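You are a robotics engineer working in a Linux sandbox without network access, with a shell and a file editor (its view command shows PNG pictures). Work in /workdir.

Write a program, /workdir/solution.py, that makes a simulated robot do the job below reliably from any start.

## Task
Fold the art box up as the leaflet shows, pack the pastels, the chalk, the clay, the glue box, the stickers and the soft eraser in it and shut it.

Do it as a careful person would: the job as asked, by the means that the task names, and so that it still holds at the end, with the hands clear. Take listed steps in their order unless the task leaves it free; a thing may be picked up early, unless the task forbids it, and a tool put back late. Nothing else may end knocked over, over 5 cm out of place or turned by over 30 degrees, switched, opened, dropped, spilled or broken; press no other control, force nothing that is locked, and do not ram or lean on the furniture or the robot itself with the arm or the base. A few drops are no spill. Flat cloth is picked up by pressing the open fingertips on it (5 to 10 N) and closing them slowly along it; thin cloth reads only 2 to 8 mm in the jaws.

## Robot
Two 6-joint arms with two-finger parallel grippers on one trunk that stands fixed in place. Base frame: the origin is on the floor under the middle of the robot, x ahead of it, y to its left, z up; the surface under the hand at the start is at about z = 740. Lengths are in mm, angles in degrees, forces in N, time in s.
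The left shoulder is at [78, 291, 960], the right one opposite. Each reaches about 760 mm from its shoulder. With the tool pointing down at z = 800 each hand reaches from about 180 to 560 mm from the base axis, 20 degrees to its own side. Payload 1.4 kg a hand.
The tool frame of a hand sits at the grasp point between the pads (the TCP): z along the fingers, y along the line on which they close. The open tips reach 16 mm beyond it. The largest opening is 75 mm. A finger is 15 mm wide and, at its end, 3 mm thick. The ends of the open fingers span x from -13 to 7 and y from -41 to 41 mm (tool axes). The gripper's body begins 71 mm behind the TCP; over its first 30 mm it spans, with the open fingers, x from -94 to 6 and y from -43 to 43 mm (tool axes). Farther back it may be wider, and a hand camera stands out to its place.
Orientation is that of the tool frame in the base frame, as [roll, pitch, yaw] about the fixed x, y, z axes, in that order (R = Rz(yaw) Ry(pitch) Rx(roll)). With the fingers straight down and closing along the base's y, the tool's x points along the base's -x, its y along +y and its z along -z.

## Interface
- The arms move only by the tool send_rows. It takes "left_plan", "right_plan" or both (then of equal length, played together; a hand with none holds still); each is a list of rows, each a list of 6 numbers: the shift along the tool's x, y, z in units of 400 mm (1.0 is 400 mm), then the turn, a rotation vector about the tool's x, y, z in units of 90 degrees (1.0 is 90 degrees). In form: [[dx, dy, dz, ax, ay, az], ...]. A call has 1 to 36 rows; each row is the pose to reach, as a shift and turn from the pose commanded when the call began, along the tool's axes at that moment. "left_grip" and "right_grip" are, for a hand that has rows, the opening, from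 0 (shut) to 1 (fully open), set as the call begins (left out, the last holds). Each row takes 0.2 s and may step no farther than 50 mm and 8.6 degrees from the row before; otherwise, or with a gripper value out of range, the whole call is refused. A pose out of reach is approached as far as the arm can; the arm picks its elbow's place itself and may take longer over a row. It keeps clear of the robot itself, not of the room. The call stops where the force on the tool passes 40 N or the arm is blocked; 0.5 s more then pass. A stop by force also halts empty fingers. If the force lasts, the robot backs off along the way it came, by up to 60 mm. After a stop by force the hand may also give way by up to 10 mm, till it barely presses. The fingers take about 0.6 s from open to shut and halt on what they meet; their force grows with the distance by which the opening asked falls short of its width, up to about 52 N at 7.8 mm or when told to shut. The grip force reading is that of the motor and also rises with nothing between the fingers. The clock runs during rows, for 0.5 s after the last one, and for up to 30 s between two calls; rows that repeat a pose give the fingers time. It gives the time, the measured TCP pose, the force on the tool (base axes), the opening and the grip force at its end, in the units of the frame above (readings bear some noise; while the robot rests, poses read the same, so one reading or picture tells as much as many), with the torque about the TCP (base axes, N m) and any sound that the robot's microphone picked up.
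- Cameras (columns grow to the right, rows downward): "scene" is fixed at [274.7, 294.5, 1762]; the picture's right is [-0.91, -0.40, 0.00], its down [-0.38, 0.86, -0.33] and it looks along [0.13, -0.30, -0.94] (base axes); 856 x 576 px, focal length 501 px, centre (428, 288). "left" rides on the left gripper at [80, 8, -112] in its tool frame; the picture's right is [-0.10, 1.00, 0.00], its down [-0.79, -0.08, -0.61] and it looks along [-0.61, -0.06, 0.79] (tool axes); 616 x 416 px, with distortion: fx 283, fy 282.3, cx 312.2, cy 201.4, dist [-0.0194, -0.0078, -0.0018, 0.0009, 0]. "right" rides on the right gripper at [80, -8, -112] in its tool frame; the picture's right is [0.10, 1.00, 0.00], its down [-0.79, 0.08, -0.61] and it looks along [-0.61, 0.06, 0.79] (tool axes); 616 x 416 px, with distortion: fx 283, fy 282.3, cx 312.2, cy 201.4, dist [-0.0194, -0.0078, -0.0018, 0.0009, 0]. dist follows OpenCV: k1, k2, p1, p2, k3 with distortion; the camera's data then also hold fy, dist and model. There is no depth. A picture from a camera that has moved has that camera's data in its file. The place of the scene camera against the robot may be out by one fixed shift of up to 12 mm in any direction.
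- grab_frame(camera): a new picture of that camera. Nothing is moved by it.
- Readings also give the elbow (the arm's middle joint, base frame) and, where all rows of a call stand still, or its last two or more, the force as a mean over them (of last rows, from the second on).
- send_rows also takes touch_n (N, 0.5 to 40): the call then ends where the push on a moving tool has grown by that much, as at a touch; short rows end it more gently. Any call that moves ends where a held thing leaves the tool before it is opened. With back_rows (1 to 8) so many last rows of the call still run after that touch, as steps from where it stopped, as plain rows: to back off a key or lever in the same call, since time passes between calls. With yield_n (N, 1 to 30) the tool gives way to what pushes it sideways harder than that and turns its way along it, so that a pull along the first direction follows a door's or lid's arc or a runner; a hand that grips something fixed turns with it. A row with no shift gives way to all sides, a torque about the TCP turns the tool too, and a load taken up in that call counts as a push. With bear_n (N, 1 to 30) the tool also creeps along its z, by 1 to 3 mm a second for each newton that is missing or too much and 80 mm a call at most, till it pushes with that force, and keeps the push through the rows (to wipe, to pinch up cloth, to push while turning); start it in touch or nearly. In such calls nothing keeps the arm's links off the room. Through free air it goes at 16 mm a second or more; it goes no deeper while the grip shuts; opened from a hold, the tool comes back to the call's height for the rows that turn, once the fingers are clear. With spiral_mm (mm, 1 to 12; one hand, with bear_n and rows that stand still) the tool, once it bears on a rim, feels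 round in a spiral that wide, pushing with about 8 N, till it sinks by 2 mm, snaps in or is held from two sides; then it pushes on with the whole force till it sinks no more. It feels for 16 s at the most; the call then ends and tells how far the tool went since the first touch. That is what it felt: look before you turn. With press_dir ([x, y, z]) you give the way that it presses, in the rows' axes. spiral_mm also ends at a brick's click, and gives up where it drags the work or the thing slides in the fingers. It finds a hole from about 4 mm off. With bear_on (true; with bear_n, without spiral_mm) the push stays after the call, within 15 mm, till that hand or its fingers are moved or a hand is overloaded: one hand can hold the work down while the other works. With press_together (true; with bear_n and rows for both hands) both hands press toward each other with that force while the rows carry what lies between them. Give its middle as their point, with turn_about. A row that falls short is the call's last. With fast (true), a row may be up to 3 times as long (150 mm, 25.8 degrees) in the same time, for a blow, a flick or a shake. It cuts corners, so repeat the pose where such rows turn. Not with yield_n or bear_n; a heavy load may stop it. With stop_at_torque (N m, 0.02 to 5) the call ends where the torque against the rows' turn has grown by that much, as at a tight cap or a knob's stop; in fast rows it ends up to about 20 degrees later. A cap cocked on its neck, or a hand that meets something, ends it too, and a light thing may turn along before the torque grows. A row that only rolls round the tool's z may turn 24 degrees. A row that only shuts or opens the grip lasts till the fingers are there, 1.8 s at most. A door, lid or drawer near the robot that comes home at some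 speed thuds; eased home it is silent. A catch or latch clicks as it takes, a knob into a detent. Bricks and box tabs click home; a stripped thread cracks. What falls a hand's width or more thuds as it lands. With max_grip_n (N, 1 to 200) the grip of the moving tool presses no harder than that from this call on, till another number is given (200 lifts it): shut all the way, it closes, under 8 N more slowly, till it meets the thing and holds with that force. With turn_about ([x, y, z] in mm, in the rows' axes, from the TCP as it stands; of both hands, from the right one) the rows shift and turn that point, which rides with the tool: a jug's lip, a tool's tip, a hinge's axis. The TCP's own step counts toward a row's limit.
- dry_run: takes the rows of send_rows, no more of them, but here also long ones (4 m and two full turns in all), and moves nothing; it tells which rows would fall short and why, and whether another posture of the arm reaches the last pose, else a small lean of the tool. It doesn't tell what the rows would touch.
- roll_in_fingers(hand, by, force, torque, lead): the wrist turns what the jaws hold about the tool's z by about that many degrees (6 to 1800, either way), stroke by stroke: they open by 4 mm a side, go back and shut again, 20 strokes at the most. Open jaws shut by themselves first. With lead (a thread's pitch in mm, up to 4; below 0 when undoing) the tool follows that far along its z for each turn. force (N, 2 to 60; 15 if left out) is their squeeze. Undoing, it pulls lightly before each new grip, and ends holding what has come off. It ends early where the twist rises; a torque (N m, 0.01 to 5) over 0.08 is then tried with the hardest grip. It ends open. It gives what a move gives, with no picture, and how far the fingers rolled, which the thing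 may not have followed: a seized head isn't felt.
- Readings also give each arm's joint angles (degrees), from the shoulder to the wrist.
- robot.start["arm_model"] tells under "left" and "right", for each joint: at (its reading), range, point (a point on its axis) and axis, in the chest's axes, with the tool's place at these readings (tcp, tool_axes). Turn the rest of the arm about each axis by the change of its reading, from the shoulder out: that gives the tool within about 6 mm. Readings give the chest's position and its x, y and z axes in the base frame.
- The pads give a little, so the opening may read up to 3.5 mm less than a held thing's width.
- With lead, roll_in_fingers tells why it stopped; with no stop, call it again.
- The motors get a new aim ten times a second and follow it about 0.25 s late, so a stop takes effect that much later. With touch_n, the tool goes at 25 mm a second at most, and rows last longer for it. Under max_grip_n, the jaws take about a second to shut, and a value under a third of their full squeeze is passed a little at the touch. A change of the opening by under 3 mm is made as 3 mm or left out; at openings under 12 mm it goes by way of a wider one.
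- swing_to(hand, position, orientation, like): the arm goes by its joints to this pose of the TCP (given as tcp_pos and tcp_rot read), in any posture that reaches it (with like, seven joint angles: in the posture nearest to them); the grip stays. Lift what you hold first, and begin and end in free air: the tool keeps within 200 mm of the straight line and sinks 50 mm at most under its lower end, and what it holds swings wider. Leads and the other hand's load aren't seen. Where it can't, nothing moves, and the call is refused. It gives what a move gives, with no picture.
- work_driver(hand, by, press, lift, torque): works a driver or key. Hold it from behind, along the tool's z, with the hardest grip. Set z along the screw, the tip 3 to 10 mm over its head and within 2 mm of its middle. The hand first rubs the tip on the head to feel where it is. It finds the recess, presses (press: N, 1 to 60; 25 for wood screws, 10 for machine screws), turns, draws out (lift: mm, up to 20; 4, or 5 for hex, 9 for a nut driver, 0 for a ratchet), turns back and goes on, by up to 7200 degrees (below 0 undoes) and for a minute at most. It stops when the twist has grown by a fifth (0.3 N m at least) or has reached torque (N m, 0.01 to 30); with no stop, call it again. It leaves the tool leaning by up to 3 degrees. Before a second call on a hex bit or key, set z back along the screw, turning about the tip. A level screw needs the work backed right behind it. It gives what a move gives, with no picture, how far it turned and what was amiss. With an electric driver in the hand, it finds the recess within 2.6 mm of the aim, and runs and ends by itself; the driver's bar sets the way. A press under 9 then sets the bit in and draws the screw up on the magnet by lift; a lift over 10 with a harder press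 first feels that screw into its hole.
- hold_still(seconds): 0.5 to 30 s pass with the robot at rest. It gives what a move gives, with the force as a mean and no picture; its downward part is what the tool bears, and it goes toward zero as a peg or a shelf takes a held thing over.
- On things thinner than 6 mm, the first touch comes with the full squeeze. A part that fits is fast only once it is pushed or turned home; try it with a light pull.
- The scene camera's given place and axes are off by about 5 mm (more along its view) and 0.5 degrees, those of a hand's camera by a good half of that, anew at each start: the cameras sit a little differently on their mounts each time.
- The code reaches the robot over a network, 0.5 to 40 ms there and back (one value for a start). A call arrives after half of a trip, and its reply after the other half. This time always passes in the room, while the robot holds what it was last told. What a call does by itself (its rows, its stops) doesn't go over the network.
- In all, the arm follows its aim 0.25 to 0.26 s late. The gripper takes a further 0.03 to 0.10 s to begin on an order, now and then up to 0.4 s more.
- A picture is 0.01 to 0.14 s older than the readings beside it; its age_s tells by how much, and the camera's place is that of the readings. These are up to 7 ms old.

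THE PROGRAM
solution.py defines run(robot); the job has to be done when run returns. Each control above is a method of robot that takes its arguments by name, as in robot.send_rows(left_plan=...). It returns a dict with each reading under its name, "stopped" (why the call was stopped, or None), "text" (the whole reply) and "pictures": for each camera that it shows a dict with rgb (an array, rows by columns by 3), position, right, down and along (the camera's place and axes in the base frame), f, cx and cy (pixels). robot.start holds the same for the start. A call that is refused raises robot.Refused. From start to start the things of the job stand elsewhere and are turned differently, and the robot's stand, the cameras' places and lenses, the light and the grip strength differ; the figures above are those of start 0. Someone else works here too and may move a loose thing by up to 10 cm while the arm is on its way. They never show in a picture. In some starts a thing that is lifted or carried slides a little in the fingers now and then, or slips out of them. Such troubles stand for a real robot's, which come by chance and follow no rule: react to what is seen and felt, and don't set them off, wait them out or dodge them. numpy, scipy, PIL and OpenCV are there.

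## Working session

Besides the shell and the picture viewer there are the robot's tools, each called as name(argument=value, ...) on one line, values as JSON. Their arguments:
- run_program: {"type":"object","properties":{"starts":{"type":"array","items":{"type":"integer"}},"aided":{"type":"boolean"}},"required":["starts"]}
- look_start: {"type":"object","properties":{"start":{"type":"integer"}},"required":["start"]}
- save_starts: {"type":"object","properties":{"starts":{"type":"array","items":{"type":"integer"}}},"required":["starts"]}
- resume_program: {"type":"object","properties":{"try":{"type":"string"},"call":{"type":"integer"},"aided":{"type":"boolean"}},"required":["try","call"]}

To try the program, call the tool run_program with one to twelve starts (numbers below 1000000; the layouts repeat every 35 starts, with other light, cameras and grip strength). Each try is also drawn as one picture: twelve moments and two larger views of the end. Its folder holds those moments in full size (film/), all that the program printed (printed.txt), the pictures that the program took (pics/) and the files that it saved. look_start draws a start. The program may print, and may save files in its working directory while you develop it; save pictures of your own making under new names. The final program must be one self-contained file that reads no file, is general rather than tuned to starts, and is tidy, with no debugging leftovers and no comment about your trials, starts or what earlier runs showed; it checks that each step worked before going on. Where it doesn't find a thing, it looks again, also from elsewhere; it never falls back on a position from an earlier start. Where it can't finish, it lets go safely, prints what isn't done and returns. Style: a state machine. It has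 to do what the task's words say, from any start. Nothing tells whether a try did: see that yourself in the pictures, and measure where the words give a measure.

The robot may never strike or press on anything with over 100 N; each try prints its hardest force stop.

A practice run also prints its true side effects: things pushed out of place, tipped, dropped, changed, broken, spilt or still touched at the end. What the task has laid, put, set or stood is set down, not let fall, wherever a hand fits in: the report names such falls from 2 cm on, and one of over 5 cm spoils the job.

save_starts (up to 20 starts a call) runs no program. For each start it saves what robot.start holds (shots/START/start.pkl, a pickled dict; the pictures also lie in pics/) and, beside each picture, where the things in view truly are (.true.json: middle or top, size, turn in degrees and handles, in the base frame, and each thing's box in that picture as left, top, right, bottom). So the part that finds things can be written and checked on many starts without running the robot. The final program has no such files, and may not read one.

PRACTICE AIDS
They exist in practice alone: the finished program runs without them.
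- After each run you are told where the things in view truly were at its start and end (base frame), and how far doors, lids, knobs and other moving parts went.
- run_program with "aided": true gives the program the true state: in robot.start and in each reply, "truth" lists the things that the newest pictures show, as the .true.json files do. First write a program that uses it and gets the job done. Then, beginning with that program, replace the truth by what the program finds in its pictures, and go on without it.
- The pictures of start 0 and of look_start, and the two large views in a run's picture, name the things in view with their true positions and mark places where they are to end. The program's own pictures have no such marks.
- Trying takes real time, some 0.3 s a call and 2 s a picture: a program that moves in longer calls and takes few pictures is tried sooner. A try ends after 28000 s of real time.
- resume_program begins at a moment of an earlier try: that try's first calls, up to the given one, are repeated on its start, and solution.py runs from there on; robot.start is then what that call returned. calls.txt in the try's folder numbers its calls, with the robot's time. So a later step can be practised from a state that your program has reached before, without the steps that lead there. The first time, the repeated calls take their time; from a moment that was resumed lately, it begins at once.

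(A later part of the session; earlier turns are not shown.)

```bash
cd /workdir; cat src/j_work.py
```

```text
# ---------------------------------------------------------------- working on the box

GIVE = 4  # by how much the usual margins may be narrowed where there is no way within them


class Worker(Lookout):
    """Plans and does the single moves on the box."""
    hold = None  # the right hand's pose in the box's frame while it holds the front wall
    pressing = False  # whether the left hand holds the floor down
    locked = False  # whether the front wall is locked

    def follow(self, arm, path, opening=None, **options):
        """Moves through steps that are given in the box's frame."""
        self.go({arm: steps(path, self.box.floor)}, {} if opening is None else {arm: opening}, **options)

    def follow_both(self, left_path, right_path, openings=(), **options):
        self.go({self.left: steps(left_path, self.box.floor), self.right: steps(right_path, self.box.floor)}, openings, **options)

    def approach(self, arm, path, opening):
        self.travel(arm, self.box.floor @ steps(path)[0].pose, opening)

    def lift_off(self, arm, height=60):
        self.go({arm: [up(arm.pose, 5), up(arm.pose, height)]})

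    def hold_down(self, arm, path, opening):
        self.approach(arm, path, opening)
        self.follow(arm, path[1], wait=1)
        self.follow(arm, path[2:], stride=5, wait=1)

    def hook(self, arm, path):
        self.approach(arm, path, HOOK_OPENING)
        self.follow(arm, path[1], wait=1)
        self.follow(arm, path[2:4], stride=5, wait=1)
        self.follow(arm, path[4:6], stride=5, wait=1)
        self.follow(arm, path[6:], stride=8, turn=5)

    def settle(self, arm, T):
        """Goes to a pose close by and makes up for the arm's friction; gives the shift that this took."""
        self.go({arm: T}, stride=10, wait=1)
        miss = (T[:3, 3] - arm.pose[:3, 3]) * [1, 1, 0]
        if np.linalg.norm(miss) > 1.5:
            self.go({arm: pose(miss) @ T}, wait=1)
        return pose(miss)

    def drag(self, paths, checks=()):
        """Draws something along the table under the shut fingers of one hand or both.

        It ends early if at one of the steps in checks the fingers have come off.
        """
        for arm in filter(paths.get, (self.right, self.left)):
            self.grip(arm, 0, 1)
            self.travel(arm, paths[arm][0].pose)
            paths[arm] = steps(paths[arm], self.settle(arm, paths[arm][1].pose))
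        self.go({arm: path[2] for arm, path in paths.items()}, stride=5, wait=1)
        [self.rep('poked', arm) for arm in paths]
        for first, last in zip((3, *checks), (*checks, None)):
            if all(arm.pose[2, 3] > arm.goal[2, 3] - 12 for arm in paths):
                self.go({arm: path[first:last] for arm, path in paths.items()}, stride=10, turn=3, wait=2)
                [self.rep('drawn', arm) for arm in paths]
        self.go({arm: [up(arm.pose, 3), up(arm.pose, 40)] for arm in paths}, stride=8)

    def drag_margin(self, arm, poses, force):
        """The joints' margins while a hand draws something through some poses, and as it is lifted off."""
        q = arm.pushing(arm.solve(poses)[0], pull_along(poses, force))
        return np.min([slack_of(q) + 4, arm.trunk_room(q) - 16, arm.solve(up(poses, 40))[1] + 4], 0)

    def best_pokes(self, arm, floors, rows):
        """The poses of a hand that stays on one spot of the card, as far as it can, through some places of the box."""
        def flat_under(spot):
            return any(abs(self.box[name][2, 2]) > 0.995 and outside(self.box.corners(name)[:, :2], app(self.box.floor, spot)) < -10
                       for name in NAMES)

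        best = -np.inf, []
        for spot, stance in itertools.product(filter(flat_under, itertools.product((0, -65, 65), rows, [CARD / 2])), STANCES):
            points = np.array([app(floor, spot) for floor in floors])
            poses = pokes(arm, points, *stance)
            margins = np.minimum(self.drag_margin(arm, poses, 12), self.table.depth(points) - 15)
            if margins[0] > 6:
                margins = np.min([margins] + [self.margin(arm, up(poses, height), 0, skip=['partner']) for height in (0, 40)], 0)
            count = (margins > 6).cumprod().sum()
            worth = 30 * count + margins[:count].min(initial=20) + (abs(spot[1]) - abs(spot[0])) / 12 - abs(stance[0]) / 4
            best = max(best, (worth, poses[:count]), key=lambda pair: pair[0])
        return best[1]

    def plan_drag(self, place):
        """The places through which the box can be drawn toward a place, and the hands' poses.

        The box lags behind the fingers, so they go farther than it is to. One hand alone cannot turn it.
        """
        here, front, back, lag = self.box.floor, (-115, -55), (113, 175, 230, 280), 0.8
        for goal, rows in ((place, {self.left: back, self.right: front}), (pose(place[:3, 3], here[:3, :3]), {self.right: front + (55,)})):
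            travel = max(np.linalg.norm(app(goal, spot) - app(here, spot)) for spot in ([0, -115, 0], [0, 280, 0]))
            parts = np.linspace(0, np.clip(230 / (travel + 1), 0.5, 1 / lag), 9)
            poses = {arm: self.best_pokes(arm, [blend(here, goal, part) for part in parts], rows[arm]) for arm in rows}
            count = min(map(len, poses.values())) if len(rows) > 1 else min(len(poses[self.right]), 4)
            if count > 2:
                return [blend(here, goal, lag * part) for part in parts[:count]], {arm: path[:count] for arm, path in poses.items()}
        raise NoWay('the hands cannot draw the box to its place')

    def drag_box(self, floors, poses, force):
        self.drag({arm: drag_path(path, force) for arm, path in poses.items()})
        self.box, self.pressing = self.box.but(floors[-1]), False
        self.look(2.5 * ON_TABLE)

    def hold_floor(self, place, leeway=(35, 8)):
        """Holds the floor down with the left hand; a box that is too far from its place is drawn there first."""
        if (gap(self.box.floor, place) > leeway).any():
            self.lift_off(self.left, 70 * self.pressing)
            self.drag_box(*self.plan_drag(place), 10)
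            self.rest(self.right)
        if not self.pressing:
            on_top = (opening for opening in (OPEN, 50, 25) if self.table.depth(app(self.box.floor, [-opening / 2 - 4, 84, 0])) > 28)
            self.hold_down(self.left, FLOOR_PRESS, next(on_top, 0))
            self.pressing = True

    def hold_front(self):
        if self.hold is None:
            self.approach(self.right, up(FRONT_HOLD, 55), 28)
            self.follow(self.right, FRONT_HOLD, wait=1)
            self.grip(self.right, 0, max_grip_n=200)
            self.rep('front', self.right)
            if not 5 < self.right.opening < 14:
                raise Trouble('the front wall is not in the jaws')
            self.hold = FRONT_HOLD
        if self.pressing:
            self.lift_off(self.left, 70)
            self.pressing = False

    def release_front(self):
        if self.hold is not None:
            self.grip(self.right, 30)
            self.lift_off(self.right, 55)
            self.hold = None

    def room_for(self, box, fixed_only=False):
        """The least room round a box."""
        rim = rim_of(box)[::4]
        return min(block.room(rim, 0).min() for block in [TRUNK, self.table] + ([] if fixed_only else self.things()))

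    def leeway(self, box):
        """What it is worth that a box leaves room round itself, and over each thing for a hand."""
        rim = rim_of(box)[::4]
        rooms = [block.room(rim * [1, 1, 0] + [0, 0, block.pose[2, 3]], 0).min() for block in self.things()]
        return min(self.room_for(box), 40) / 5 + sum(min(room - 60, 0) / 4 for room in rooms)

    def places(self, wanted=None):
        """The places (worth, pose) for the box: the nearer to the wanted place or to where it is, the better.

        At a wanted place it is let go, so the table has to reach under its back wall, where the lid weighs on it.
        """
        here = self.box.floor
        if self.hold is None:
            shifts = (0, 14, 21, 28) if self.pressing else [0]
            return [(-5 * bool(shift) - shift / 8, pose([shift, 0, 0]) @ here) for shift in shifts]
        grid = itertools.product(range(345, 521, 25), range(-180, 96, 25), range(-38, 46, 8))
        places = [T for T in itertools.starmap(on_table, grid) if self.table.depth(T[:3, 3]) > 70]
        if wanted is None:
            return [(0, here)] + [(-3 - gap(here, T) @ [0.02, 0.1], T) for T in places]
        return [(self.leeway(self.box.but(T)) - gap(wanted, T) @ [0.1, 0.25] + min(self.table.depth(app(T, [0, 100, 0])) - 35, 0), T)
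                for T in [here] + places]

    def best_way(self, arm, ways, places=None, give=0):
        """The best of some ways to do a step: (worth, place for the box, way), or None."""
        partner, options, best = self.other(arm), [], None
        costs, spots = map(np.array, zip(*places or [(0, self.box.floor)]))

        @functools.cache
        def free(k):
            boxes = (self.box.but(blend(self.box.floor, spots[k], part)) for part in (1, 0.7, 0.35))
            return k == 0 or min(self.room_for(box, fixed_only=self.pressing) for box in boxes) > 12 - 3 * give

        for way in ways:
            if self.hold is not None and way.partner is None:
                way = way._replace(partner=[box.floor @ self.hold for box in way.states])
            slack = arm.solve(spots[:, None] @ poses_of(way.path))[1].min(1)
            if way.partner:
                slack = np.minimum(slack, partner.solve(spots[:, None] @ np.array(way.partner))[1].min(1))
            options += [(way.worth + costs[k], min(slack[k], 12), k, way) for k in np.flatnonzero(slack > 2 - give / 2)]
        options = (option for option in sorted(options, key=lambda option: -option[0] - option[1]) if free(option[2]))
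        for worth, margin, k, way in itertools.islice(options, 1500):
            least = max(2 - give, best[0] - worth) if best else 2 - give
            if best and margin <= least:
                break
            postures = arm.solve(spots[k] @ poses_of(way.path))[0]
            others = partner.solve(spots[k] @ np.array(way.partner))[0] if way.partner else [None] * len(postures)
            for box, q, opening, other in list(zip(way.states, postures, way.openings, others))[::-1]:
                box = box.but(spots[k] @ box.floor)
                margin = min(margin, self.room(arm, q, opening, box, other, PANELS))
                if other is not None and margin > least:
                    margin = min(margin, self.room(partner, other, 20, touching=PANELS, skip=[*PANELS, 'partner']))
                if self.hold is not None and margin > least:
                    margin = min(margin, self.room_for(box))
                if margin <= least:
                    break
            else:
                best = worth + margin, spots[k], way
        return best

    def choose(self, arm, ways, wanted=None):
        """Chooses one of some ways to do a step and a place for the box, and takes the box there."""
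        for _ in range(4):
            places = self.places(wanted)
            best = self.best_way(arm, ways, places) or self.best_way(arm, ways, places, GIVE)
            if best is None:
                break
            _, place, way = best
            self.log('plan', round(best[0]), *[(place[:2, 3].round(), round(yaw_of(place)))] * int(gap(place, self.box.floor).max() > 0.1))
            if gap(place, self.box.floor).max() < 0.1:
                return way
            if not self.pressing:
                self.present(place)
                return way
            self.hold_floor(place, leeway=0)
            if self.best_way(arm, [way]):
                return way
        raise NoWay(f'the {arm.name} hand cannot reach its work')

    def present(self, place):
        """Slides the box to a place by its front wall, its back raised off the table."""
        lift = 12 if self.box.angles['back'] < 15 else 3
        self.travel(self.left, pose([330, 380, 960], FRONT_GRIP))
        self.go({self.right: [floor @ self.hold for floor in (tilted(self.box.floor, lift), tilted(place, lift), place)]},
                turn=5, wait=1)
        self.box = self.box.but(place)
        self.look(back=(-5, 60))

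    def slip_over(self, arm, grip):
        self.travel(arm, grip @ pose([0, 0, -FOLD_ENTRY]), FOLD_OPENING)
        self.go({arm: grip}, wait=1)

    def fold(self, arm, panel, ways, dwell=0):
        """Grips a panel, takes the box through the states of one of the ways, and lets go.

        A crease that is folded right over is held there for dwell rows, so that it springs back less.
        """
        way = self.choose(arm, ways)
        grip = inv(way.states[1][panel]) @ way.path[1].pose
        states = [box.but(self.box.floor @ box.floor) for box in way.states[1:-1]]
        if gap(states[0].floor, self.box.floor)[1] > 5:
            self.go({self.right: states[0].floor @ self.hold}, turn=4, wait=1)
            self.box = self.box.but(states[0].floor)
            self.look(IN_HAND, back=(-20, 10))

        def both(states):
            paths = {arm: [box[panel] @ grip for box in states]}
            return paths if self.hold is None else {**paths, self.right: [box.floor @ self.hold for box in states]}

        self.slip_over(arm, self.box.but(**{panel: states[0].angles[panel]})[panel] @ grip)
        self.go(both(states[:1]), {arm: 0}, wait=3, max_grip_n=200)
        self.rep('grip', arm)
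        if arm.opening < 1:
            raise Trouble(f'the {panel.replace("_", " ")} is not in the jaws')
        self.go(both(states[1:13]), wait=1 + dwell * (states[12].angles[panel] > 135))
        self.rep('bent', arm)
        self.go(both(states[13:]), wait=1)
        self.box = states[-1]
        self.grip(arm, 12, 2)
        self.grip(arm, 25, 1)
        self.go({arm: arm.goal @ pose([0, 0, -FOLD_ENTRY])})

    def sweep(self, arm, way):
        self.approach(arm, way.path, way.openings[0])
        self.follow(arm, way.path[1], wait=1)
        for opening, stage in itertools.groupby(zip(way.openings[2:], way.path[2:]), key=lambda pair: pair[0]):
            self.follow(arm, [step for _, step in stage], opening, stride=10, wait=0 if opening else 2, max_grip_n=200)
            self.rep(f'swept {opening}', arm)


# ---------------------------------------------------------------- moving things

GRIP_FORCE, DRAW_FORCE, OVER_WALLS = 12, 9, 62
Load = namedtuple('Load', 'name pose size')  # what a hand carries, with its pose in the tool frame


class Mover(Worker):
    """Picks things up and sets them down."""

    def __init__(self, robot):
        super().__init__(robot)
        self.draws = Counter()  # how often each thing has been drawn

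    def thing_margin(self, arm, poses, opening, name):
        """The margins of a hand that works on a thing while the other one rests."""
        partner = self.other(arm)
        return self.margin(arm, poses, opening, other=partner.solve(REST[partner.side])[0], touching=['floor'], skip=[name])

    def plan_move(self, name, targets, block=None):
        """The best arm, grasp and target (worth, pose) for moving a thing; None if there is none."""
        if not targets:
            return None
        block, best = block or self.blocks[name], (-np.inf, None)
        choices, (worths, goals) = grasps(block.size), map(np.array, zip(*targets))
        for arm in (self.left, self.right):
            def margins(poses, openings, height):
                return np.minimum(np.min([self.thing_margin(arm, up(poses, h), openings, name) for h in (0, height / 2, height)], 0), 8)

            picks = margins(block.pose @ np.array([g.pose for g in choices]), [min(g.width + 26, OPEN) for g in choices], 40)
            for grasp, margin in sorted(zip(choices, picks), key=lambda pair: -pair[0].worth - pair[1]):
                if margin > 2 and grasp.worth + margin + worths.max() + 8 > best[0]:
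                    puts = margins(goals @ grasp.held, grasp.width + 8, OVER_WALLS)
                    scores = np.where(puts > 0, grasp.worth + margin + worths + puts, -np.inf)
                    best = max(best, (scores.max(), (arm, grasp, goals[scores.argmax()])), key=lambda pair: pair[0])
        return best[1]

    def can_lift(self, name):
        return self.plan_move(name, [(0, self.blocks[name].pose)]) is not None

    def slides(self, name):
        """The free ways (worth, shifts, arm) along which one of the arms might draw a thing over the table."""
        others = [other.room for key, other in self.blocks.items() if key != name] + [functools.partial(self.box.room, skip=['floor'])]
        outline = self.blocks[name].outline()
        crowding = min([room(outline, 0).min() for room in others] + [self.table.depth(outline).min() - 10])
        for turn, length in itertools.product(range(0, 360, 15), (25, 60, 100, 140, 180)):
            shifts = np.linspace(0, length, 7)[:, None] * Rz(turn)[:, 0]
            swept = outline + shifts[1:, None]
            rooms = np.min([room(swept, 0) for room in others] + [self.table.depth(swept) - 10], (0, 2))
            steady = min(*handle_on(self.blocks[name], shifts[-1])[1], 12)
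            for arm in (self.left, self.right):
                awkward = stretch(arm, swept[-1].mean(0)) / 12 + max(stretch(arm, outline.mean(0)) - 250, 0) / 6
                if rooms.min() > min(10, crowding - 1):
                    yield min(rooms[-1], 40) / 3 + min(rooms.min(), 25) / 3 + 1.5 * steady - awkward - length / 50, shifts, arm

    def plan_draw(self, name, targets, tries):
        """The best way (arm, the thing at its end, the hand's poses) to draw a thing to where it can be picked up.

        The more tries there have been, the more it is left to chance, so that one that failed is not made over again.
        """
        block, fallback, random = self.blocks[name], None, np.random.default_rng(tries)

        def awkward(block):
            return min(stretch(arm, block.pose[:3, 3]) for arm in (self.left, self.right))

        def strain(stance):
            return np.abs(stance) @ [0.17, 0.03, 0.03] + 8 * (abs(stance[0]) > 45)

        @functools.cache
        def stances(arm):
            toward = unit((arm.kin.base - block.pose[:3, 3]) * [1, 1, 0])
            points = np.outer((-12, 0, 12), toward) + up(block.pose, block.size[2] / 2)[:3, 3]
            margins = self.thing_margin(arm, np.array([pokes(arm, points, *stance) for stance in ALL_STANCES]), 0, name).max(1)
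            worths = {stance: min(margin, 20) - strain(stance) for stance, margin in zip(ALL_STANCES, margins) if margin > 0}
            return sorted(worths, key=worths.get)[-25:]

        def ways(arm, shifts):
            toward = unit((arm.kin.base - block.pose[:3, 3]) * [1, 1, 0]) @ block.pose[:3, :2]
            middle, spare = handle_on(block, shifts[-1])
            offsets = [np.clip(part * toward, np.minimum(11 - spare, 0), np.maximum(spare - 11, 0)) for part in (0, 30, -30)]
            for offset, stance in itertools.product(offsets, stances(arm)):
                poses = pokes(arm, app(block.pose, [*middle + offset, block.size[2] / 2]) + shifts, *stance)
                margin = arm.solve(poses)[1].min() > 3 and min(self.drag_margin(arm, poses, DRAW_FORCE).min(), 15)
                margin = margin > 3 and min(self.thing_margin(arm, poses, 0, name).min(), margin)
                if margin > 3:
                    yield margin - strain(stance) - np.linalg.norm(offset) / 4, poses

        for _, shifts, arm in sorted(self.slides(name), key=lambda slide: random.normal(0, 0.7 * tries) - slide[0])[:60]:
            _, poses = max(ways(arm, shifts), key=lambda way: way[0], default=(0, None))
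            end = Block(pose(shifts[-1]) @ block.pose, block.size)
            if poses is not None and self.plan_move(name, targets, end):
                return arm, end, poses
            if poses is not None and awkward(end) < awkward(block) - 35:
                fallback = fallback or (arm, end, poses)
        return fallback

    def relays(self, name, targets):
        """Free places (worth, pose) close by, to which a thing can be shifted so as to be taken on to a target."""
        block = self.blocks[name]
        if not self.can_lift(name):
            return []
        spots = [Block(pose([*block.pose[:2, 3] + shift, TABLE + block.size[2] / 2], Rz(yaw)), block.size)
                 for shift in itertools.product(range(-100, 101, 20), repeat=2) for yaw in range(0, 180, 45)]
        spots = [spot for spot in spots if self.table.depth(spot.pose[:3, 3]) > 35
                 and min(other.room(spot.outline(), 0).min() for other in [self.box, *self.things(but=name)]) > 15]
        spots.sort(key=lambda spot: max(stretch(arm, spot.pose[:3, 3]) for arm in (self.left, self.right)))
        return [(0, spot.pose @ pose(R=Rz(yaw))) for spot in spots[:20] if self.plan_move(name, targets, spot) for yaw in (0, 180)]

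    def hover(self, arm, T, opening):
        """Goes to where the hand's camera sees what lies at a grasp, and takes pictures."""
        poses = np.array([T @ pose([0, 0, -back]) for back in range(120, 39, -20)])
        margins = np.minimum(self.margin(arm, poses, opening), 8)
        if margins.max() < 0:
            return []
        self.travel(arm, poses[margins.argmax()], opening)
        return [self.see(arm.camera), self.see(self.scene)]

    def still_there(self, arm, name, T):
        """Looks at a thing from over a pose, and tells whether it and the others lie as they were thought to."""
        before = self.blocks[name]
        self.rest(self.other(arm))
        views = self.hover(arm, T, OPEN)
        self.find_again(name, views)
        block = self.blocks[name] = self.blocks[name].aligned(before)
        self.log('  pick', name, arm.side, gap(block.pose, before.pose))
        others_moved = views and self.notice_moves(views)
        return not others_moved and block.size == before.size and (gap(block.pose, before.pose) < [8, 8]).all()

    def check_neighbours(self, name):
        """Looks closely at the things that may have come to lie next to one."""
        for key, block in list(self.blocks.items()):
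            if key in THINGS and key != name and not self.box.holds(block) and gap(block.pose, self.blocks[name].pose)[0] < 200:
                self.find_again(key, looks=1)

    def draw(self, name, arm, end, poses):
        before = self.blocks[name]
        if self.still_there(arm, name, poses[0]):
            self.drag({arm: drag_path(pose(self.blocks[name].pose[:3, 3] - before.pose[:3, 3]) @ poses, DRAW_FORCE)}, checks=(4, 6))
            self.blocks[name] = end
            self.find_again(name, self.hover(arm, poses[-1], OPEN))
            self.log('  drawn', name, gap(self.blocks[name].aligned(end).pose, end.pose))

    def grasp(self, name, arm, grasp):
        """Tries to pick a thing up, and tells whether it is in the hand."""
        if not self.still_there(arm, name, self.blocks[name].pose @ grasp.pose):
            return False
        T = self.blocks[name].pose @ grasp.pose
        self.travel(arm, up(T, 32), min(grasp.width + 26, OPEN))
        self.settle(arm, T)
        self.rep('at ' + name, arm)
        down = arm.pose[2, 3] < T[2, 3] + 7
        if down:
            self.grip(arm, 0, 6, max_grip_n=GRIP_FORCE)
        if down and abs(arm.opening - grasp.width + 1.5) < 5:
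            arm.load = Load(name, inv(grasp.held), self.blocks.pop(name).size)
        else:
            self.grip(arm, min(grasp.width + 26, OPEN))
        self.go({arm: [up(T, 15), up(T, 40)]}, stride=10)
        self.rep('lifted', arm)
        if not down:
            self.check_neighbours(name)
        return arm.load is not None

    def riders(self, name):
        """The things that lie on a thing."""
        block = self.blocks[name]
        return [key for key, other in self.blocks.items() if key in THINGS and other.bottom() > block.bottom() + 6
                and block.room(other.outline() * [1, 1, 0] + [0, 0, block.top()], 0).min() < 1]

    def bring_nearer(self, name, targets):
        """Shifts or draws a thing toward where it can be taken to a target; False if there is no way to."""
        relays = self.relays(name, targets)
        if self.plan_move(name, relays):
            return self.move_thing(name, relays)
        plan = self.plan_draw(name, targets, self.draws[name])
        if plan is not None:
            self.log('draw', name, self.blocks[name].pose[:2, 3].round(), plan[1].pose[:2, 3].round())
            self.draws[name] += 1
            self.draw(name, *plan)
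        return plan is not None

    def pick(self, name, targets):
        """Picks a thing up, freeing it and bringing it nearer if need be. Gives arm, grasp and target, or None."""
        for rider in self.riders(name):
            self.park(rider, [self.box])
        for _ in range(8):
            plan = self.plan_move(name, targets)
            if plan is None and not self.bring_nearer(name, targets):
                return None
            if plan is not None and self.grasp(name, *plan[:2]):
                return plan
        raise Trouble(f'the hand does not get hold of the {name}')

    def move_thing(self, name, targets):
        """Takes a thing to one of the targets and looks where it lies; False if there is no way to."""
        plan = self.pick(name, targets)
        if plan is None:
            return False
        arm, grasp, target = plan
        T, size = target @ grasp.held, arm.load.size
        self.travel(arm, up(T, OVER_WALLS))
        self.settle(arm, up(T, 12))
        self.go({arm: Step(pose((T[:3, 3] - arm.pose[:3, 3]) * [0.5, 0.5, 0]) @ T, (0, 0, -2))}, stride=4, wait=1)
        self.rep('put', arm)
        self.grip(arm, grasp.width + 8)
        arm.load, self.blocks[name] = None, Block(target, size)
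        self.go({arm: [up(T, 20), up(T, OVER_WALLS)]}, stride=12)
        self.find_again(name, looks=1)
        self.log('  put', name, gap(self.blocks[name].aligned(Block(target, size)).pose, target))
        return True

    def free_spots(self, name, boxes):
        """The best places (worth, pose) for a thing, clear of these boxes: on the table, or else on another thing."""
        block, found = self.blocks[name], []
        radius, height = np.hypot(*block.size[:2]) / 2, block.size[2] / 2
        spots = np.array(list(itertools.product(range(130, 631, 20), range(-700, 701, 20), [TABLE + height])))
        room = np.min([other.room(spots, radius + 25 * (key == 'table')) for key, other in self.blocks.items() if key != name]
                      + [box.room(spots, radius + 10) for box in boxes] + [self.table.depth(spots) - radius + 5], 0)
        for arm in (self.left, self.right):
            worth = np.minimum(room, 40) / 4 - np.maximum(stretch(arm, spots), 70) / 10 - np.linalg.norm(spots - block.pose[:3, 3], axis=1) / 60
            worth[room <= 20] = -np.inf
            found += [(worth[k], pose(spots[k], Rz(yaw))) for k in np.argsort(-worth)[:25] if room[k] > 20 for yaw in range(0, 360, 90)]
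        for key, base in self.blocks.items():
            if key in THINGS and key != name and base.size[1] >= 30 and base.bottom() < TABLE + 2 and not self.riders(key):
                T = base.pose @ pose([0, 0, base.size[2] / 2 + height])
                if min(box.room(Block(T, block.size).outline() * [1, 1, 0] + [0, 0, TABLE], 0).min() for box in boxes) > 25:
                    found += [(-18 - gap(T, block.pose)[0] / 60, T @ pose(R=Rz(yaw))) for yaw in (0, 180)]
        return found

    def park(self, name, boxes):
        if not self.move_thing(name, self.free_spots(name, boxes)):
            raise Trouble(f'the {name} cannot be moved to a better place')

    def let_go(self, arm):
        """Frees a hand after trouble: what it carries is set down where it is, and it backs away."""
        load, arm.load = arm.load, None
        if load is not None:
            T = arm.pose @ load.pose
            self.blocks[load.name] = Block(pose([*T[:2, 3], TABLE + load.size[2] / 2], Rz(yaw_of(T))), load.size)
            if arm.opening > 20 and 'left the tool' not in str(self.reply['stopped']):
                with contextlib.suppress(Trouble):
                    self.go({arm: up(arm.pose, self.blocks[load.name].pose[2, 3] - T[2, 3])}, touch_n=6)
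        with contextlib.suppress(Trouble):
            self.go({arm: arm.pose}, {arm: min(arm.opening + 20, OPEN)}, wait=3, max_grip_n=200)
        if arm.pose[2, 3] < TABLE + 130:
            ways = np.array([up(arm.pose @ pose([0, 0, -back]), 60 - back) for back in (60, 40, 20, 0)])
            ways = steps(list(ways[np.argsort(-np.minimum(self.margin(arm, ways, arm.opening, touching=()), 10), kind='stable')]))
            try:
                self.go({arm: ways[0]}, stride=12)
            except Trouble:
                for way in ways:
                    with contextlib.suppress(Trouble, self.robot.Refused):
                        self.anchor(arm, arm.command_for(way))
                        break
        return load
```

```bash
cd /workdir; cat src/k_job.py
```

```text
# ---------------------------------------------------------------- the job

WORK_PLACE, PACKING_PLACE = on_table(408, -50, -20), on_table(380, -20, 10)  # where both arms reach best
NEARLY = np.array([30, 7])  # how near the blank has to be drawn to a place

# what each thing is to lie on, or where it is to lie in the box (x, y, yaw)
PACKING = {'pastels': (-35, 30, 0), 'chalk': 'pastels', 'clay': (-35, -35, 0), 'glue box': (49, 0, 90),
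           'stickers': 'glue box', 'soft eraser': 'clay'}

SIDES = dict(near=(0, 110), far=(0, 110))
FRONT_EARS = dict(far_front_ear=(-60, 120), near_front_ear=(-60, 120))
BACK_EARS = dict(near_back_ear=(-60, 120), far_back_ear=(-60, 120))
FRONT = dict(front=(0, 95), top=(0, 90), inner=(0, 100))
LID = dict(back=(0, 92), lid=(0, 95), flap=(-10, 110), near_wing=(0, 110), far_wing=(0, 110))

# For each state: how often it may be entered, the state to go on with after trouble in it, the creases that
# have to be measured again then, and what is left undone if the job ends in it.
State = namedtuple('State', 'patience fallback creases undone')
UNFOLDED, UNSHUT = 'the box is not folded up, nothing is packed and it is not shut', 'the box is not shut'
STATES = {
    'survey': State(4, 'survey', {}, UNFOLDED),
    'plan_work': State(5, 'plan_work', {}, UNFOLDED),
    'drag_blank': State(14, 'plan_work', {}, UNFOLDED),
    'hook_side': State(5, 'drag_blank', SIDES, UNFOLDED),
    'carry_blank': State(5, 'drag_blank', SIDES, UNFOLDED),
    'raise_sides': State(10, 'raise_sides', SIDES, UNFOLDED),
    'front_ears': State(16, 'front_ears', FRONT_EARS, UNFOLDED),
    'raise_front': State(6, 'front_ears', {'front': (0, 80), **FRONT_EARS}, UNFOLDED),
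    'roll_front': State(4, 'roll_front', FRONT, UNFOLDED),
    'lock_front': State(4, 'roll_front', FRONT, UNFOLDED),
    'back_ears': State(10, 'back_ears', BACK_EARS, UNFOLDED),
    'raise_lid': State(4, 'raise_lid', LID, UNFOLDED),
    'fold_wings': State(20, 'fold_wings', LID, UNFOLDED),
    'fold_flap': State(8, 'fold_flap', LID, UNFOLDED),
    'set_box': State(9, 'set_box', LID, UNSHUT),
    'pack': State(28, 'pack', {}, UNSHUT),
    'lower_lid': State(6, 'fold_wings', LID, UNSHUT),
    'tuck_flap': State(4, 'check_lid', LID, UNSHUT),
    'press_lid': State(4, 'check_lid', LID, UNSHUT),
    'check_lid': State(10, 'check_lid', LID, UNSHUT),
    'recover': State(20, None, {}, None),
}


class Job(Mover):
    """The job as a state machine: each state is a method that gives the name of the next."""
    stops = None  # the places to which the blank is still to be drawn; it is hooked at the last
    place = along = None  # where the tray is made, and where its front wall is hooked
    box_set = False  # whether the box is in its best place for the things as they lie
    filled = False  # whether all things are packed
    closing = None  # the left hand's path for shutting the lid

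    def __init__(self, robot):
        super().__init__(robot)
        self.visits, self.working = Counter(), 'survey'

    def step(self, state):
        """Runs a state and gives the next one, or None at the end."""
        self.visits[state] += 1
        self.working = self.working if state == 'recover' else state
        if self.visits[state] > STATES[state].patience:
            return self.give_up()
        try:
            return getattr(self, state)()
        except Exception as trouble:
            print(f'{state}: {trouble}')
            return 'recover'

    def free_hands(self):
        self.hold, self.pressing = None, False
        loads = [self.let_go(arm) for arm in (self.right, self.left)]
        for arm in (self.right, self.left, self.right):
            with contextlib.suppress(NoWay):
                self.rest(arm)
        return [load.name for load in loads if load]

    def recover(self):
        """Frees the hands after trouble and looks how things stand."""
        state, dropped = STATES[self.working], self.free_hands()
        if self.working == 'survey':
            self.reset(1)
            return 'survey'
        try:
            self.look(2.5 * ON_TABLE, **state.creases)
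        except Lost:
            self.seek_box()
            self.look(2.5 * ON_TABLE, **state.creases)
        if state.creases:
            self.inspect(self.left if self.locked else self.right, **state.creases)
        for name in dropped:
            self.find_again(name, looks=2)
        return state.fallback

    def give_up(self):
            self.free_hands()
        print(f'Not done: {STATES[self.working].undone}.')
        if STATES[self.working].undone == UNSHUT and self.unpacked():
            print(f'Not packed: {", ".join(self.unpacked())}.')

    def in_the_way(self, floors, margin=14):
        """The things that the box would meet in these places."""
        rim = rim_of(placed(self.box))[::3]
        rim = np.vstack([app(floor, rim) for floor in floors])
        return [name for name in THINGS if name in self.blocks and self.blocks[name].room(rim, 0).min() < margin]

    def passing(self, stops):
        """The places through which the blank passes on its way by some stops."""
        return [blend(a, b, part) for a, b in zip([self.box.floor] + stops, stops) for part in np.linspace(0, 1, 7)[1:]]

    def can_drag(self, stops):
        there = copy.copy(self)
        with contextlib.suppress(NoWay):
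            for stop in stops:
                for _ in range(3):
                    if (gap(there.box.floor, stop) > NEARLY).any():
                        there.box = there.box.but(there.plan_drag(stop)[0][-1])
            return (gap(there.box.floor, stops[-1]) <= NEARLY).all()
        return False

    def plan_stops(self, start):
        """The stops on the blank's way to where it is hooked, with a detour if that spares moving a thing."""
        here, rim = self.box.floor, rim_of(placed(self.box))[::3]
        detours = [pose(blend(here, start, 0.5)[:3, 3] + [x, y, 0], blend(here, start, turn)[:3, :3])
                   for x, y in itertools.product(range(-100, 101, 25), range(-120, 121, 40)) for turn in (0.25, 0.5, 0.75, 1)]
        detours = [T for T in detours if self.table.depth(app(T, [0, 50, 0])) > 50 and self.table.room(app(T, rim), 0).min() > 10]

        def cost(stops):
            met = [self.blocks[name] for margin in (5, 22) for name in self.in_the_way(self.passing(stops), margin)]
            bother = sum(60 + min(stretch(arm, block.pose[:3, 3]) for arm in (self.left, self.right)) for block in met)
            return bother + sum(120 + gap(a, b) @ [1, 3] for a, b in zip([here] + stops, stops))

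        routes = sorted([[start]] + [[T, start] for T in detours], key=cost)
        return next((stops for stops in routes[:8] if len(stops) == 1 or self.can_drag(stops)), [start])

    def work_places(self, along, give):
        """The places (worth, pose, things in the way, along) for making the tray, with its front hooked at along."""
        table, choices, least = self.table, tray_ways(along), 2 - give / 2
        grid = itertools.product(range(370, 476, 15), range(-194, 63, 8 if give else 16), range(-40, 1, 5))
        places = np.array(list(itertools.starmap(on_table, grid)))
        slack = self.left.solve(places[:, None] @ np.array(carry_path(np.eye(4), np.eye(4))))[1].min(1)
        for ways in choices:
            places, slack = places[slack > least], slack[slack > least]
            slack = np.minimum(slack, np.max([self.right.solve(places[:, None] @ poses_of(way.path))[1].min(1) for way in ways], 0))
        rim = rim_of(placed(self.box))[::3]
        for place, worth in zip(places[slack > least], np.minimum(slack[slack > least], 7)):
            dragged = np.vstack([app(blend(self.box.floor, place, part), rim) for part in (0.25, 0.5, 0.75, 1)])
            room = min(table.room(dragged[-len(rim):], -10).min(),
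                       table.depth(app(place, [(-10, -87, 0), (-10, 87, 0), (along - 20, -215, 0)])).min())
            overhang = max(-table.depth(app(place, [(-101, -87, 0), (-101, 87, 0)])).min(), 0)
            if room > 12:
                rooms = {name: block.room(dragged, 0).min() for name, block in self.blocks.items() if name in THINGS}
                crowded = {name for name in rooms if rooms[name] < 22}.union(self.cramping(place, along))
                room = min([room, 36] + [rooms[name] for name in rooms if name not in crowded])
                tight = max(270 - app(place, [-101, -87, 0])[0], 0) + max(45 - table.depth(app(place, [0, 84, 0])), 0) / 2
                worth += room / 6 - overhang / 10 - tight / 2 - along / 30 - gap(place, WORK_PLACE) @ [0.04, 0.2] - 4 * len(crowded)
                yield worth, place, crowded, along

    def cramping(self, place, along):
        """The things that would be in the right hand's way as it makes the tray at a place."""
        low = low_sweep(along)
        return [name for name in THINGS if name in self.blocks and self.blocks[name].room(app(place, low[:, :3]), low[:, 3]).min() < 14]

    def work_options(self):
        """The best places for making the tray: first with the usual margins, then with narrowed ones."""
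        for give in (0, GIVE):
            places = sorted((option for along in FRONT_HOOKS for option in self.work_places(along, give)), key=lambda option: -option[0])
            yield from ((give, *option[1:]) for option in places[:120])

    def plan_work(self):
        """Chooses where the blank is to be hooked and where the tray is to be made, and clears that place."""
        for arm in (self.left, self.right):
            self.rest(arm)
            self.grip(arm, OPEN)
        for give, self.place, crowded, self.along in self.work_options():
            cleared = copy.copy(self)
            cleared.box = self.box.but(self.place)
            cleared.blocks = {name: block for name, block in self.blocks.items() if name not in crowded}
            if all(cleared.best_way(self.right, ways, give=give) for ways in tray_ways(self.along)[::-1]):
                ease, start = max(cleared.hooking_places(give), key=lambda pair: pair[0])
                if ease > -np.inf:
                    self.stops = self.plan_stops(start)
                    names = [name for name in THINGS if name in self.in_the_way(self.passing(self.stops), 22) + self.in_the_way([self.place], 10) + self.cramping(self.place, self.along)]
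                    self.log('work', self.place[:2, 3], round(yaw_of(self.place)), [(*T[:2, 3].round().astype(int).tolist(), round(yaw_of(T))) for T in self.stops], crowded, names, self.along)
                    self.clear_away(names)
                    return 'drag_blank'
        raise Trouble('there is no room to fold the box')

    def clear_away(self, names, floors=()):
        """Puts things aside, out of the box's way through these places and to its work place."""
        floors = [self.box.floor, *floors, *self.passing(self.stops), self.place, self.place @ pose([0, -70, 0])]
        boxes = [self.box.but(floor) for floor in floors]
        while names:
            name, *names = sorted(names, key=lambda name: not self.plan_move(name, self.free_spots(name, boxes)))
            self.park(name, boxes)

    def off_edge(self, point, margin):
        """Whether a fingertip that hooks card at a point comes down well on the table or else well beside it."""
        return abs(self.table.depth(point) - 5) > margin

    def hooking(self, floor, margin, give=0):
        """How easily the hands can take the blank up at a place and carry it to the work place; -inf if not at all."""
        there = copy.copy(self)
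        there.box = self.box.but(floor)
        if (self.off_edge(app(floor, SIDE_EDGE[:3, 3]), margin) and there.room_for(there.box) > -8 - give
                and self.left.trunk_room(self.left.solve(floor @ poses_of(SIDE_HOOK))[0]).min() > 4 - give
                and there.margin(self.left, carry_path(floor, self.place), 20, skip=[*PANELS, 'partner']).min() > 2 - give):
            return (there.best_way(self.right, far_press_ways(), give=give) or [-np.inf])[0]
        return -np.inf

    def hooking_places(self, give):
        """The places (worth, pose) for hooking the blank: near the work place, with room for its lid to swing."""
        rim = rim_of(placed(self.box))
        for shift, turn in itertools.product(range(-36, 49, 12), (0, 5, 10)):
            floor = pose(shift * self.table.pose[:3, 0]) @ self.place @ pose([0, 0, 0], Rz(turn))
            tight = max(55 - self.table.room(app(floor, rim), 0).min(), 0)
            yield self.hooking(floor, 23, give) - abs(shift) / 8 - turn / 4 - tight / 6, floor

    def creased(self):
        """Whether both sides stand far enough off the table for a finger to raise them."""
        return self.box.angles['far'] > 8 and self.box.angles['near'] > 40

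    def drag_blank(self):
        """Draws the flat blank to where it is to be hooked."""
        for arm in (self.left, self.right):
            self.rest(arm)
        self.look(2.5 * ON_TABLE)
        if self.creased():
            return 'raise_sides'
        miss = gap(self.box.floor, self.stops[-1])
        if (miss < NEARLY).all():
            give = GIVE * ((miss < NEARLY / 4).all() or self.visits['drag_blank'] > 5)  # drawing it on would gain little
            if self.hooking(self.box.floor, 11, give) > -np.inf:
                self.stops = self.stops[-1:]
                return 'hook_side'
            if self.hooking(self.stops[-1], 11, GIVE) == -np.inf:
                return 'plan_work'
        if len(self.stops) > 1 and (gap(self.box.floor, self.stops[0]) < NEARLY).all():
            self.stops.pop(0)
        floors, poses = self.plan_drag(self.stops[0])
        self.log('drag', len(floors), len(poses), floors[-1][:2, 3].round(), round(yaw_of(floors[-1])))
        if self.in_the_way(floors[1:], 5):
            self.clear_away(self.in_the_way(floors[1:], 5), floors)
        else:
            self.drag_box(floors, poses, min(7 + self.visits['drag_blank'], 12))
        return 'drag_blank'

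    def hook_side(self):
        """The right hand holds the far side down; the left turns the blank up by the near side, which creases both."""
        left, right = self.left, self.right
        self.hold_down(right, self.choose(right, far_press_ways()).path, 0)
        if self.box.angles['near'] < 50:
            self.hook(left, SIDE_HOOK)
            self.go({left: left.pose @ CENTRING}, {left: 0}, stride=5, wait=4, max_grip_n=200)
        else:
            self.slip_over(left, self.box['near'] @ SIDE_GRIP)
            self.grip(left, 0, max_grip_n=200)
            self.follow(left, [Box(about_far(turn), {'near': angle})['near'] @ SIDE_GRIP for turn, angle in ((10, 48), (23, 26))], stride=10)
        self.rep('side', left)
        if left.opening < 1:
            raise Trouble('the near side is not in the jaws')
        grip = inv(self.box.floor) @ left.pose
        self.follow(left, [turned_up(grip, turn) for turn in (7, 14, 21, 27)], wait=1)
< truncated lines 266-290 >
...aise_sides' if self.creased() else 'drag_blank'

    def hold_tray(self):
        """Holds the floor down, after putting aside any thing that has been moved into the way."""
        names = list(self.strays.intersection(self.cramping(self.place, self.along) + self.in_the_way([self.place], 10)))
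        self.strays = frozenset()
        if names:
            self.free_hands()
            self.clear_away(names)
        self.hold_floor(self.place)

    def raise_sides(self):
        self.hold_tray()
        side = next((side for side in ('far', 'near') if self.box.angles[side] < 80), None)
        if side is None:
            return 'front_ears'
        way, back = side_push_paths(self.box, side)
        self.approach(self.right, way, 40)
        self.follow(self.right, way[1], wait=1)
        self.follow(self.right, way[2:], stride=8, wait=2)
        self.follow(self.right, back, stride=8)
        self.box = self.box.but(**{side: 89, side + '_front_ear': -38, side + '_back_ear': -38})
        self.inspect(self.right, **{side: (20, 110), side + '_front_ear': (-60, 10)})
        return 'raise_sides'

    def front_ears(self):
        self.hold_tray()
        ear = next((ear for ear in ('far_front_ear', 'near_front_ear') if self.box.angles[ear] < 72), None)
        if ear is None:
            return 'raise_front'
        self.fold(self.right, ear, ear_ways(self.box, ear), dwell=30)
        self.inspect(self.right, **{ear: (-40, self.box.angles[ear] + 5)})
        return 'front_ears'

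    def raise_front(self):
        self.hold_tray()
        paths = [front_hook_path(along) for along in sorted((-30, *FRONT_HOOKS), key=lambda along: abs(along - self.along))
                 if self.off_edge(app(self.box.floor, [along - 5, -203, 0]), 12)]
        paths = [path for path in paths if self.margin(self.right, self.box.floor @ poses_of(path), HOOK_OPENING).min() > 0]
        path = paths[(self.visits['raise_front'] - 1) % len(paths)] if paths else front_hook_path(self.along)
        self.hook(self.right, path)
        self.follow(self.right, [pose(shift) @ path[-1].pose for shift in ([0, -25, 0], [0, -50, 40])], stride=10)
        self.box = self.box.but(front=44)
        self.inspect(self.right, front=(0, 80))
        if self.box.angles['front'] > 25:
            return 'roll_front'
        self.inspect(self.right, **FRONT_EARS)
        return 'front_ears'

    def roll_front(self):
        self.hold_tray()
        right, paths = self.right, roll_paths(self.box)
        self.approach(right, paths[0][0], 60)
        self.follow(right, paths[0][0][1])
        self.follow(right, paths[0][0][2:], stride=10)
        for path, opening in paths[1:]:
            self.follow(right, path, opening, stride=8)
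        return 'lock_front'

    def press_wall(self, y, force):
        """Presses on top of the doubled wall with the shut fingers."""
        self.follow(self.right, clamp_step(-10, y=y), 0, wait=3)
        self.follow(self.right, [clamp_step(-2, 0, push, y) for push in (4, force)], stride=8, wait=2)
        self.rep('pressed', self.right)
        self.follow(self.right, [clamp_step(-2, y=y), clamp_step(-10, y=y)])

    def lock_front(self):
        """Squeezes the inner wall upright, so that its tabs find their slots, and presses them home.

        They click a little before they are right down, so a second press comes over the inner wall itself.
        """
        right, self.heard = self.right, ''
        self.follow(right, [clamp_step(29, -13, 3, -78), clamp_step(29, -5, 3, -81)], 0, turn=2, wait=2, max_grip_n=200)
        if not 6 < right.opening < 14:
            raise Trouble('the inner wall has not rolled over')
        self.follow(right, clamp_step(29), 0, turn=3, wait=4, max_grip_n=6)
        self.follow(right, clamp_step(36, 0, 14), stride=6, wait=1)
        self.rep('slid', right)
        y = app(inv(self.box.floor) @ right.pose, TIP)[1] + 1
        self.follow(right, clamp_step(36, 0, 8), 16, wait=4, max_grip_n=200)
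        self.follow(right, [clamp_step(30, y=y - 1), clamp_step(-12, y=y)], wait=1)
        self.press_wall(y, 25)
        self.press_wall(y + 4, 25)
        if self.heard.count('click') < 2:
            self.press_wall(y + 4, 32)
        self.follow(right, clamp_step(-50, y=y + 4))
        self.box = self.box.but(front=90, top=90, inner=90, near=90, far=90, near_front_ear=90, far_front_ear=90)
        if 'click' not in self.heard:
            raise Trouble('the tabs have not clicked home')
        self.locked = True
        return 'back_ears'

    def back_ears(self):
        self.hold_front()
        ear = next((ear for ear in ('near_back_ear', 'far_back_ear') if self.box.angles[ear] < 75), None)
        if ear is None:
            return 'raise_lid'
        self.sweep(self.left, self.choose(self.left, sweep_ways(self.box, ear)))
        self.box = self.box.but(**{ear: 92})
        self.inspect(self.left, **{ear: (-40, 120)})
        return 'back_ears'

    def raise_lid(self):
        """Creases the back wall; the box is tilted for that if the flap lies on the table."""
        self.hold_front()
        box = placed(self.box)
        start = box if box.angles['flap'] > 40 else box.but(tilted(box.floor, 14), back=-3)
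        courses = [(-abs(flap) / 10, course(start, dict(back=92, flap=flap), dict(back=30, flap=0), box.floor))
                   for flap in (0, -10, 10)]
        self.fold(self.left, 'flap', [fold_way('flap', grip, *c) for grip in FLAP_GRIPS for c in courses])
        self.inspect(self.left, back=(0, 60))
        return 'fold_wings' if self.box.angles['back'] > 15 else 'raise_lid'

    def fold_wings(self):
        self.hold_front()
        wing = next((wing for wing in ('near_wing', 'far_wing') if self.box.angles[wing] < 81), None)
        if wing is None:
            return 'fold_flap'
        box, way = placed(self.box), 1 if wing == 'far_wing' else -1
        grips = [pinch(36, 48 * way, slant * way, camera) for slant in (45, 60, 80) for camera in (1, -1)]
        courses = [(end / 10 - 6 * (end < 157) - abs(last - 40) / 10,
                    course(box, {'back': last, 'flap': -12 * (end > 150), wing: end}, {'back': 30, 'flap': 0, wing: let_go_at(end)}))
                   for last in (25, 47, 70) for end in ((157, 110, 90) if box.angles[wing] < 40 else (157, 152))]
        self.fold(self.left, wing, [fold_way(wing, grip, *c) for grip in grips for c in courses], dwell=30)
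        self.inspect(self.left, back=(0, 60), **{wing: (0, 110)})
        return 'fold_wings'

    def fold_flap(self):
        self.hold_front()
        courses = [((end - 150) / 3 + last / 10, course(placed(self.box), dict(back=last, flap=end), dict(back=30, flap=let_go_at(end))))
                   for end in (150, 140, 130, 120) for last in (10, 20, 35)]
        self.fold(self.left, 'flap', [fold_way('flap', grip, *c) for grip in FLAP_GRIPS for c in courses])
        self.inspect(self.left, back=(0, 60), flap=(0, 110))
        return 'set_box' if self.box.angles['flap'] > 55 else 'fold_flap'

    def set_box(self):
        """Slides the box, with what is in it, to where both hands reach into it and it can be shut."""
        if self.filled:
            return 'lower_lid'
        self.rest(self.left)
        self.hold_front()
        back = inv(self.box.floor)
        contents = {name: self.blocks.pop(name) for name in THINGS if name in self.blocks and self.box.holds(self.blocks[name])}
        try:
            self.choose(self.left, closing_ways(self.box), PACKING_PLACE)
        finally:
            self.blocks.update({name: Block(self.box.floor @ back @ block.pose, block.size) for name, block in contents.items()})
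        self.box_set = True
        return 'pack'

    def slots(self, name, spare=False):
        """The places (worth, pose) in the box for a thing: its own, or else (and with spare) any that is free."""
        block, slot, floor = self.blocks[name], PACKING[name], self.box.floor @ pose([0, 0, CARD / 2])
        others = {key: other for key, other in self.blocks.items() if key != name and key in THINGS}
        tops = {key: other.pose @ pose([0, 0, other.size[2] / 2]) for key, other in others.items()
                if self.packed(key) and lies_flat(other, self.things(but=key))}
        own = [tops[slot]] if slot in tops else [] if slot in THINGS else [floor @ pose([*slot[:2], 0], Rz(slot[2]))]
        grid = itertools.product(range(-70, 71, 10), range(-50, 61, 10), (0, 90))
        anywhere = [*tops.values(), *(floor @ pose([x, y, 0], Rz(yaw)) for x, y, yaw in grid)]
        for bases, clearance in (([] if spare else own, 3), (anywhere, 12), (anywhere, 3)):
            laid = [Block(base @ pose([0, 0, block.size[2] / 2]), block.size) for base in bases]
            free = [spot.pose for spot in laid if self.inside(spot, 4) and all(
                other.room(spot.outline(), 0).min() > (3 if other.top() < spot.bottom() + 2 else clearance) for other in others.values())]
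            if free:
                break
        return [(-sum(gap(T, base)[0] for base in own) / 10, T @ pose(R=Rz(yaw)))
                for T in free[::len(free) // 30 + 1] for yaw in range(0, 360, 90 if name == 'stickers' else 180)]

    def inside(self, block, margin=0):
        """Whether a thing lies in the box, under its rim and clear of where the wings and the flap go.

        With a margin it is clear of the back ears, too.
        """
        corners = app(inv(self.box.floor), block.corners())
        return ((corners > [margin - 94, margin - 74, -5]) & (corners < [94 - margin, 87 - 3 * margin, 49])).all()

    def packed(self, name):
        """Whether a thing is in the box; one that lies aslant has to be well down in it."""
        block = self.blocks.get(name)
        return block is not None and self.inside(block) and (lies_flat(block, self.things(but=name)) or block.top() < TABLE + 36)

    def unpacked(self):
        return [] if self.filled else [name for name in PACKING if not self.packed(name)]

    def pack(self):
        """Packs one thing: if there is one, one that can be picked up as it lies."""
        self.release_front()
        self.look()
        for name in THINGS.keys() - self.blocks.keys():
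            with contextlib.suppress(Trouble):
                self.find_again(name)
        names = [name for name in self.unpacked() if name in self.blocks]
        if not self.unpacked():
            self.filled, self.blocks = True, {'table': self.table}
            return 'lower_lid'
        if not names:
            return self.give_up()
        ready = [name for name in names if PACKING[name] not in names]
        options = [(name, self.slots(name)) for name in ready]
        if not any(self.plan_move(*option) for option in options):
            if not self.box_set and self.visits['set_box'] < 5 and any(map(self.can_lift, ready)):
                return 'set_box'
            options += [(name, self.slots(name, spare=True)) for name in ready]
        self.box_set = False
        for name, slots in sorted(options, key=lambda option: not self.plan_move(*option)):
            if self.move_thing(name, slots):
                return 'pack'
        self.park(names[self.visits['pack'] % len(names)], [self.box, self.box.but(PACKING_PLACE)])
        return 'pack'

    def lower_lid(self):
        """Pushes the lid over till its wings are in the box and its flap lies on the right hand's inner finger."""
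        left, right, raised = self.left, self.right, 2 + len(LID_RAISING)
        self.rest(left)
        self.hold_front()
        self.inspect(left, back=(0, 60))
        if self.box.angles['back'] < 15:
            return 'raise_lid'
        self.closing = path = self.choose(left, closing_ways(self.box)).path
        self.approach(left, path, 0)
        self.follow(left, path[1], wait=1)
        self.follow(left, path[2:raised], stride=12, wait=20)
        self.grip(right, HORN_OPENING)
        self.hold, horn = None, horn_step(HORN_LEANS[0], 8, 1.5, 5)
        self.follow(right, [clamp_step(12), horn_step(HORN_LEANS[0], 6), horn], stride=8, wait=1)
        self.follow_both(path[raised:raised + len(LID_LOWERING)], horn, stride=8, wait=1)
        self.box = self.box.but(back=90, lid=62)
        self.look(back=(60, 92), lid=(20, 95))
        if self.box.angles['lid'] < 54:
            raise Trouble('the lid does not come down')
        return 'tuck_flap'

    def tuck_flap(self):
        """Stands the shoehorn up, so that the flap slides down it into the box as the lid is pushed on."""
        self.follow(self.right, [horn_step(lean) for lean in HORN_LEANS], turn=4, wait=1)
        self.follow(self.left, self.closing[-1 - len(LID_TUCKING):-1], stride=5, wait=2)
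        self.box = self.box.but(lid=82, flap=100)
        self.look(lid=(45, 95))
        self.rep('tucked', self.left)
        if self.box.angles['lid'] < 74:
            raise Trouble('the flap does not go in')
        return 'press_lid'

    def press_lid(self):
        """Draws the shoehorn out and presses the lid home."""
        left, (far, steep) = self.left, HORN_LEANS
        T, out = inv(self.box.floor) @ left.pose, horn_step(far).pose
        home = up(T, 55 - app(T, TIP)[2])
        self.follow_both(Step(up(T, -8), (0, 0, -7)), [horn_step((far + steep) / 2), out, out @ pose([0, 0, -35])],
                         {self.right: HORN_OPENING + 5}, stride=8, turn=6)
        self.rep('out', left)
        self.follow(left, Step(home, (0, 0, -9)), stride=6, wait=25)
        self.rep('pressed', left)
        self.box = self.box.but(lid=90, flap=90)
        self.follow(left, [home, up(home, 15)], stride=3)
        self.lift_off(left)
        return 'check_lid'

    def check_lid(self):
        """Looks whether the lid stays shut with the hands clear, and presses it again if it stands ajar."""
        self.inspect((self.left, self.right)[self.visits['check_lid'] % 2], back=(0, 92), lid=(0, 100))
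        for arm in (self.right, self.left):
            self.rest(arm)
        self.box = seek_open_lid(self.box, self.views + [self.see(self.scene)])
        ajar = 180 - self.box.angles['back'] - self.box.angles['lid']
        if ajar < 4:
            print('The box is folded up, packed and shut.')
            return None
        if ajar > 17:
            self.inspect(self.left, **LID)
            return 'fold_wings'
        spot = app(self.box.but(back=88, lid=94)['lid'], [130, 0, -CARD / 2])
        options = [(arm, pokes(arm, [spot], *stance)[0]) for stance in STANCES for arm in (self.left, self.right)]
        arm, T = max(options, key=lambda option: min(self.margin(option[0], [option[1], up(option[1], 60)], 0).min(), 10))
        self.travel(arm, up(T, 60), 0)
        self.go({arm: [up(T, 30), T, Step(T, 12 * DOWN)]}, stride=5, wait=25)
        self.go({arm: [T, up(T, 15), up(T, 60)]}, stride=3)
        return 'check_lid'


def run(robot):
    job, state = Job(robot), 'survey'
    while state:
        state = job.step(state)
```

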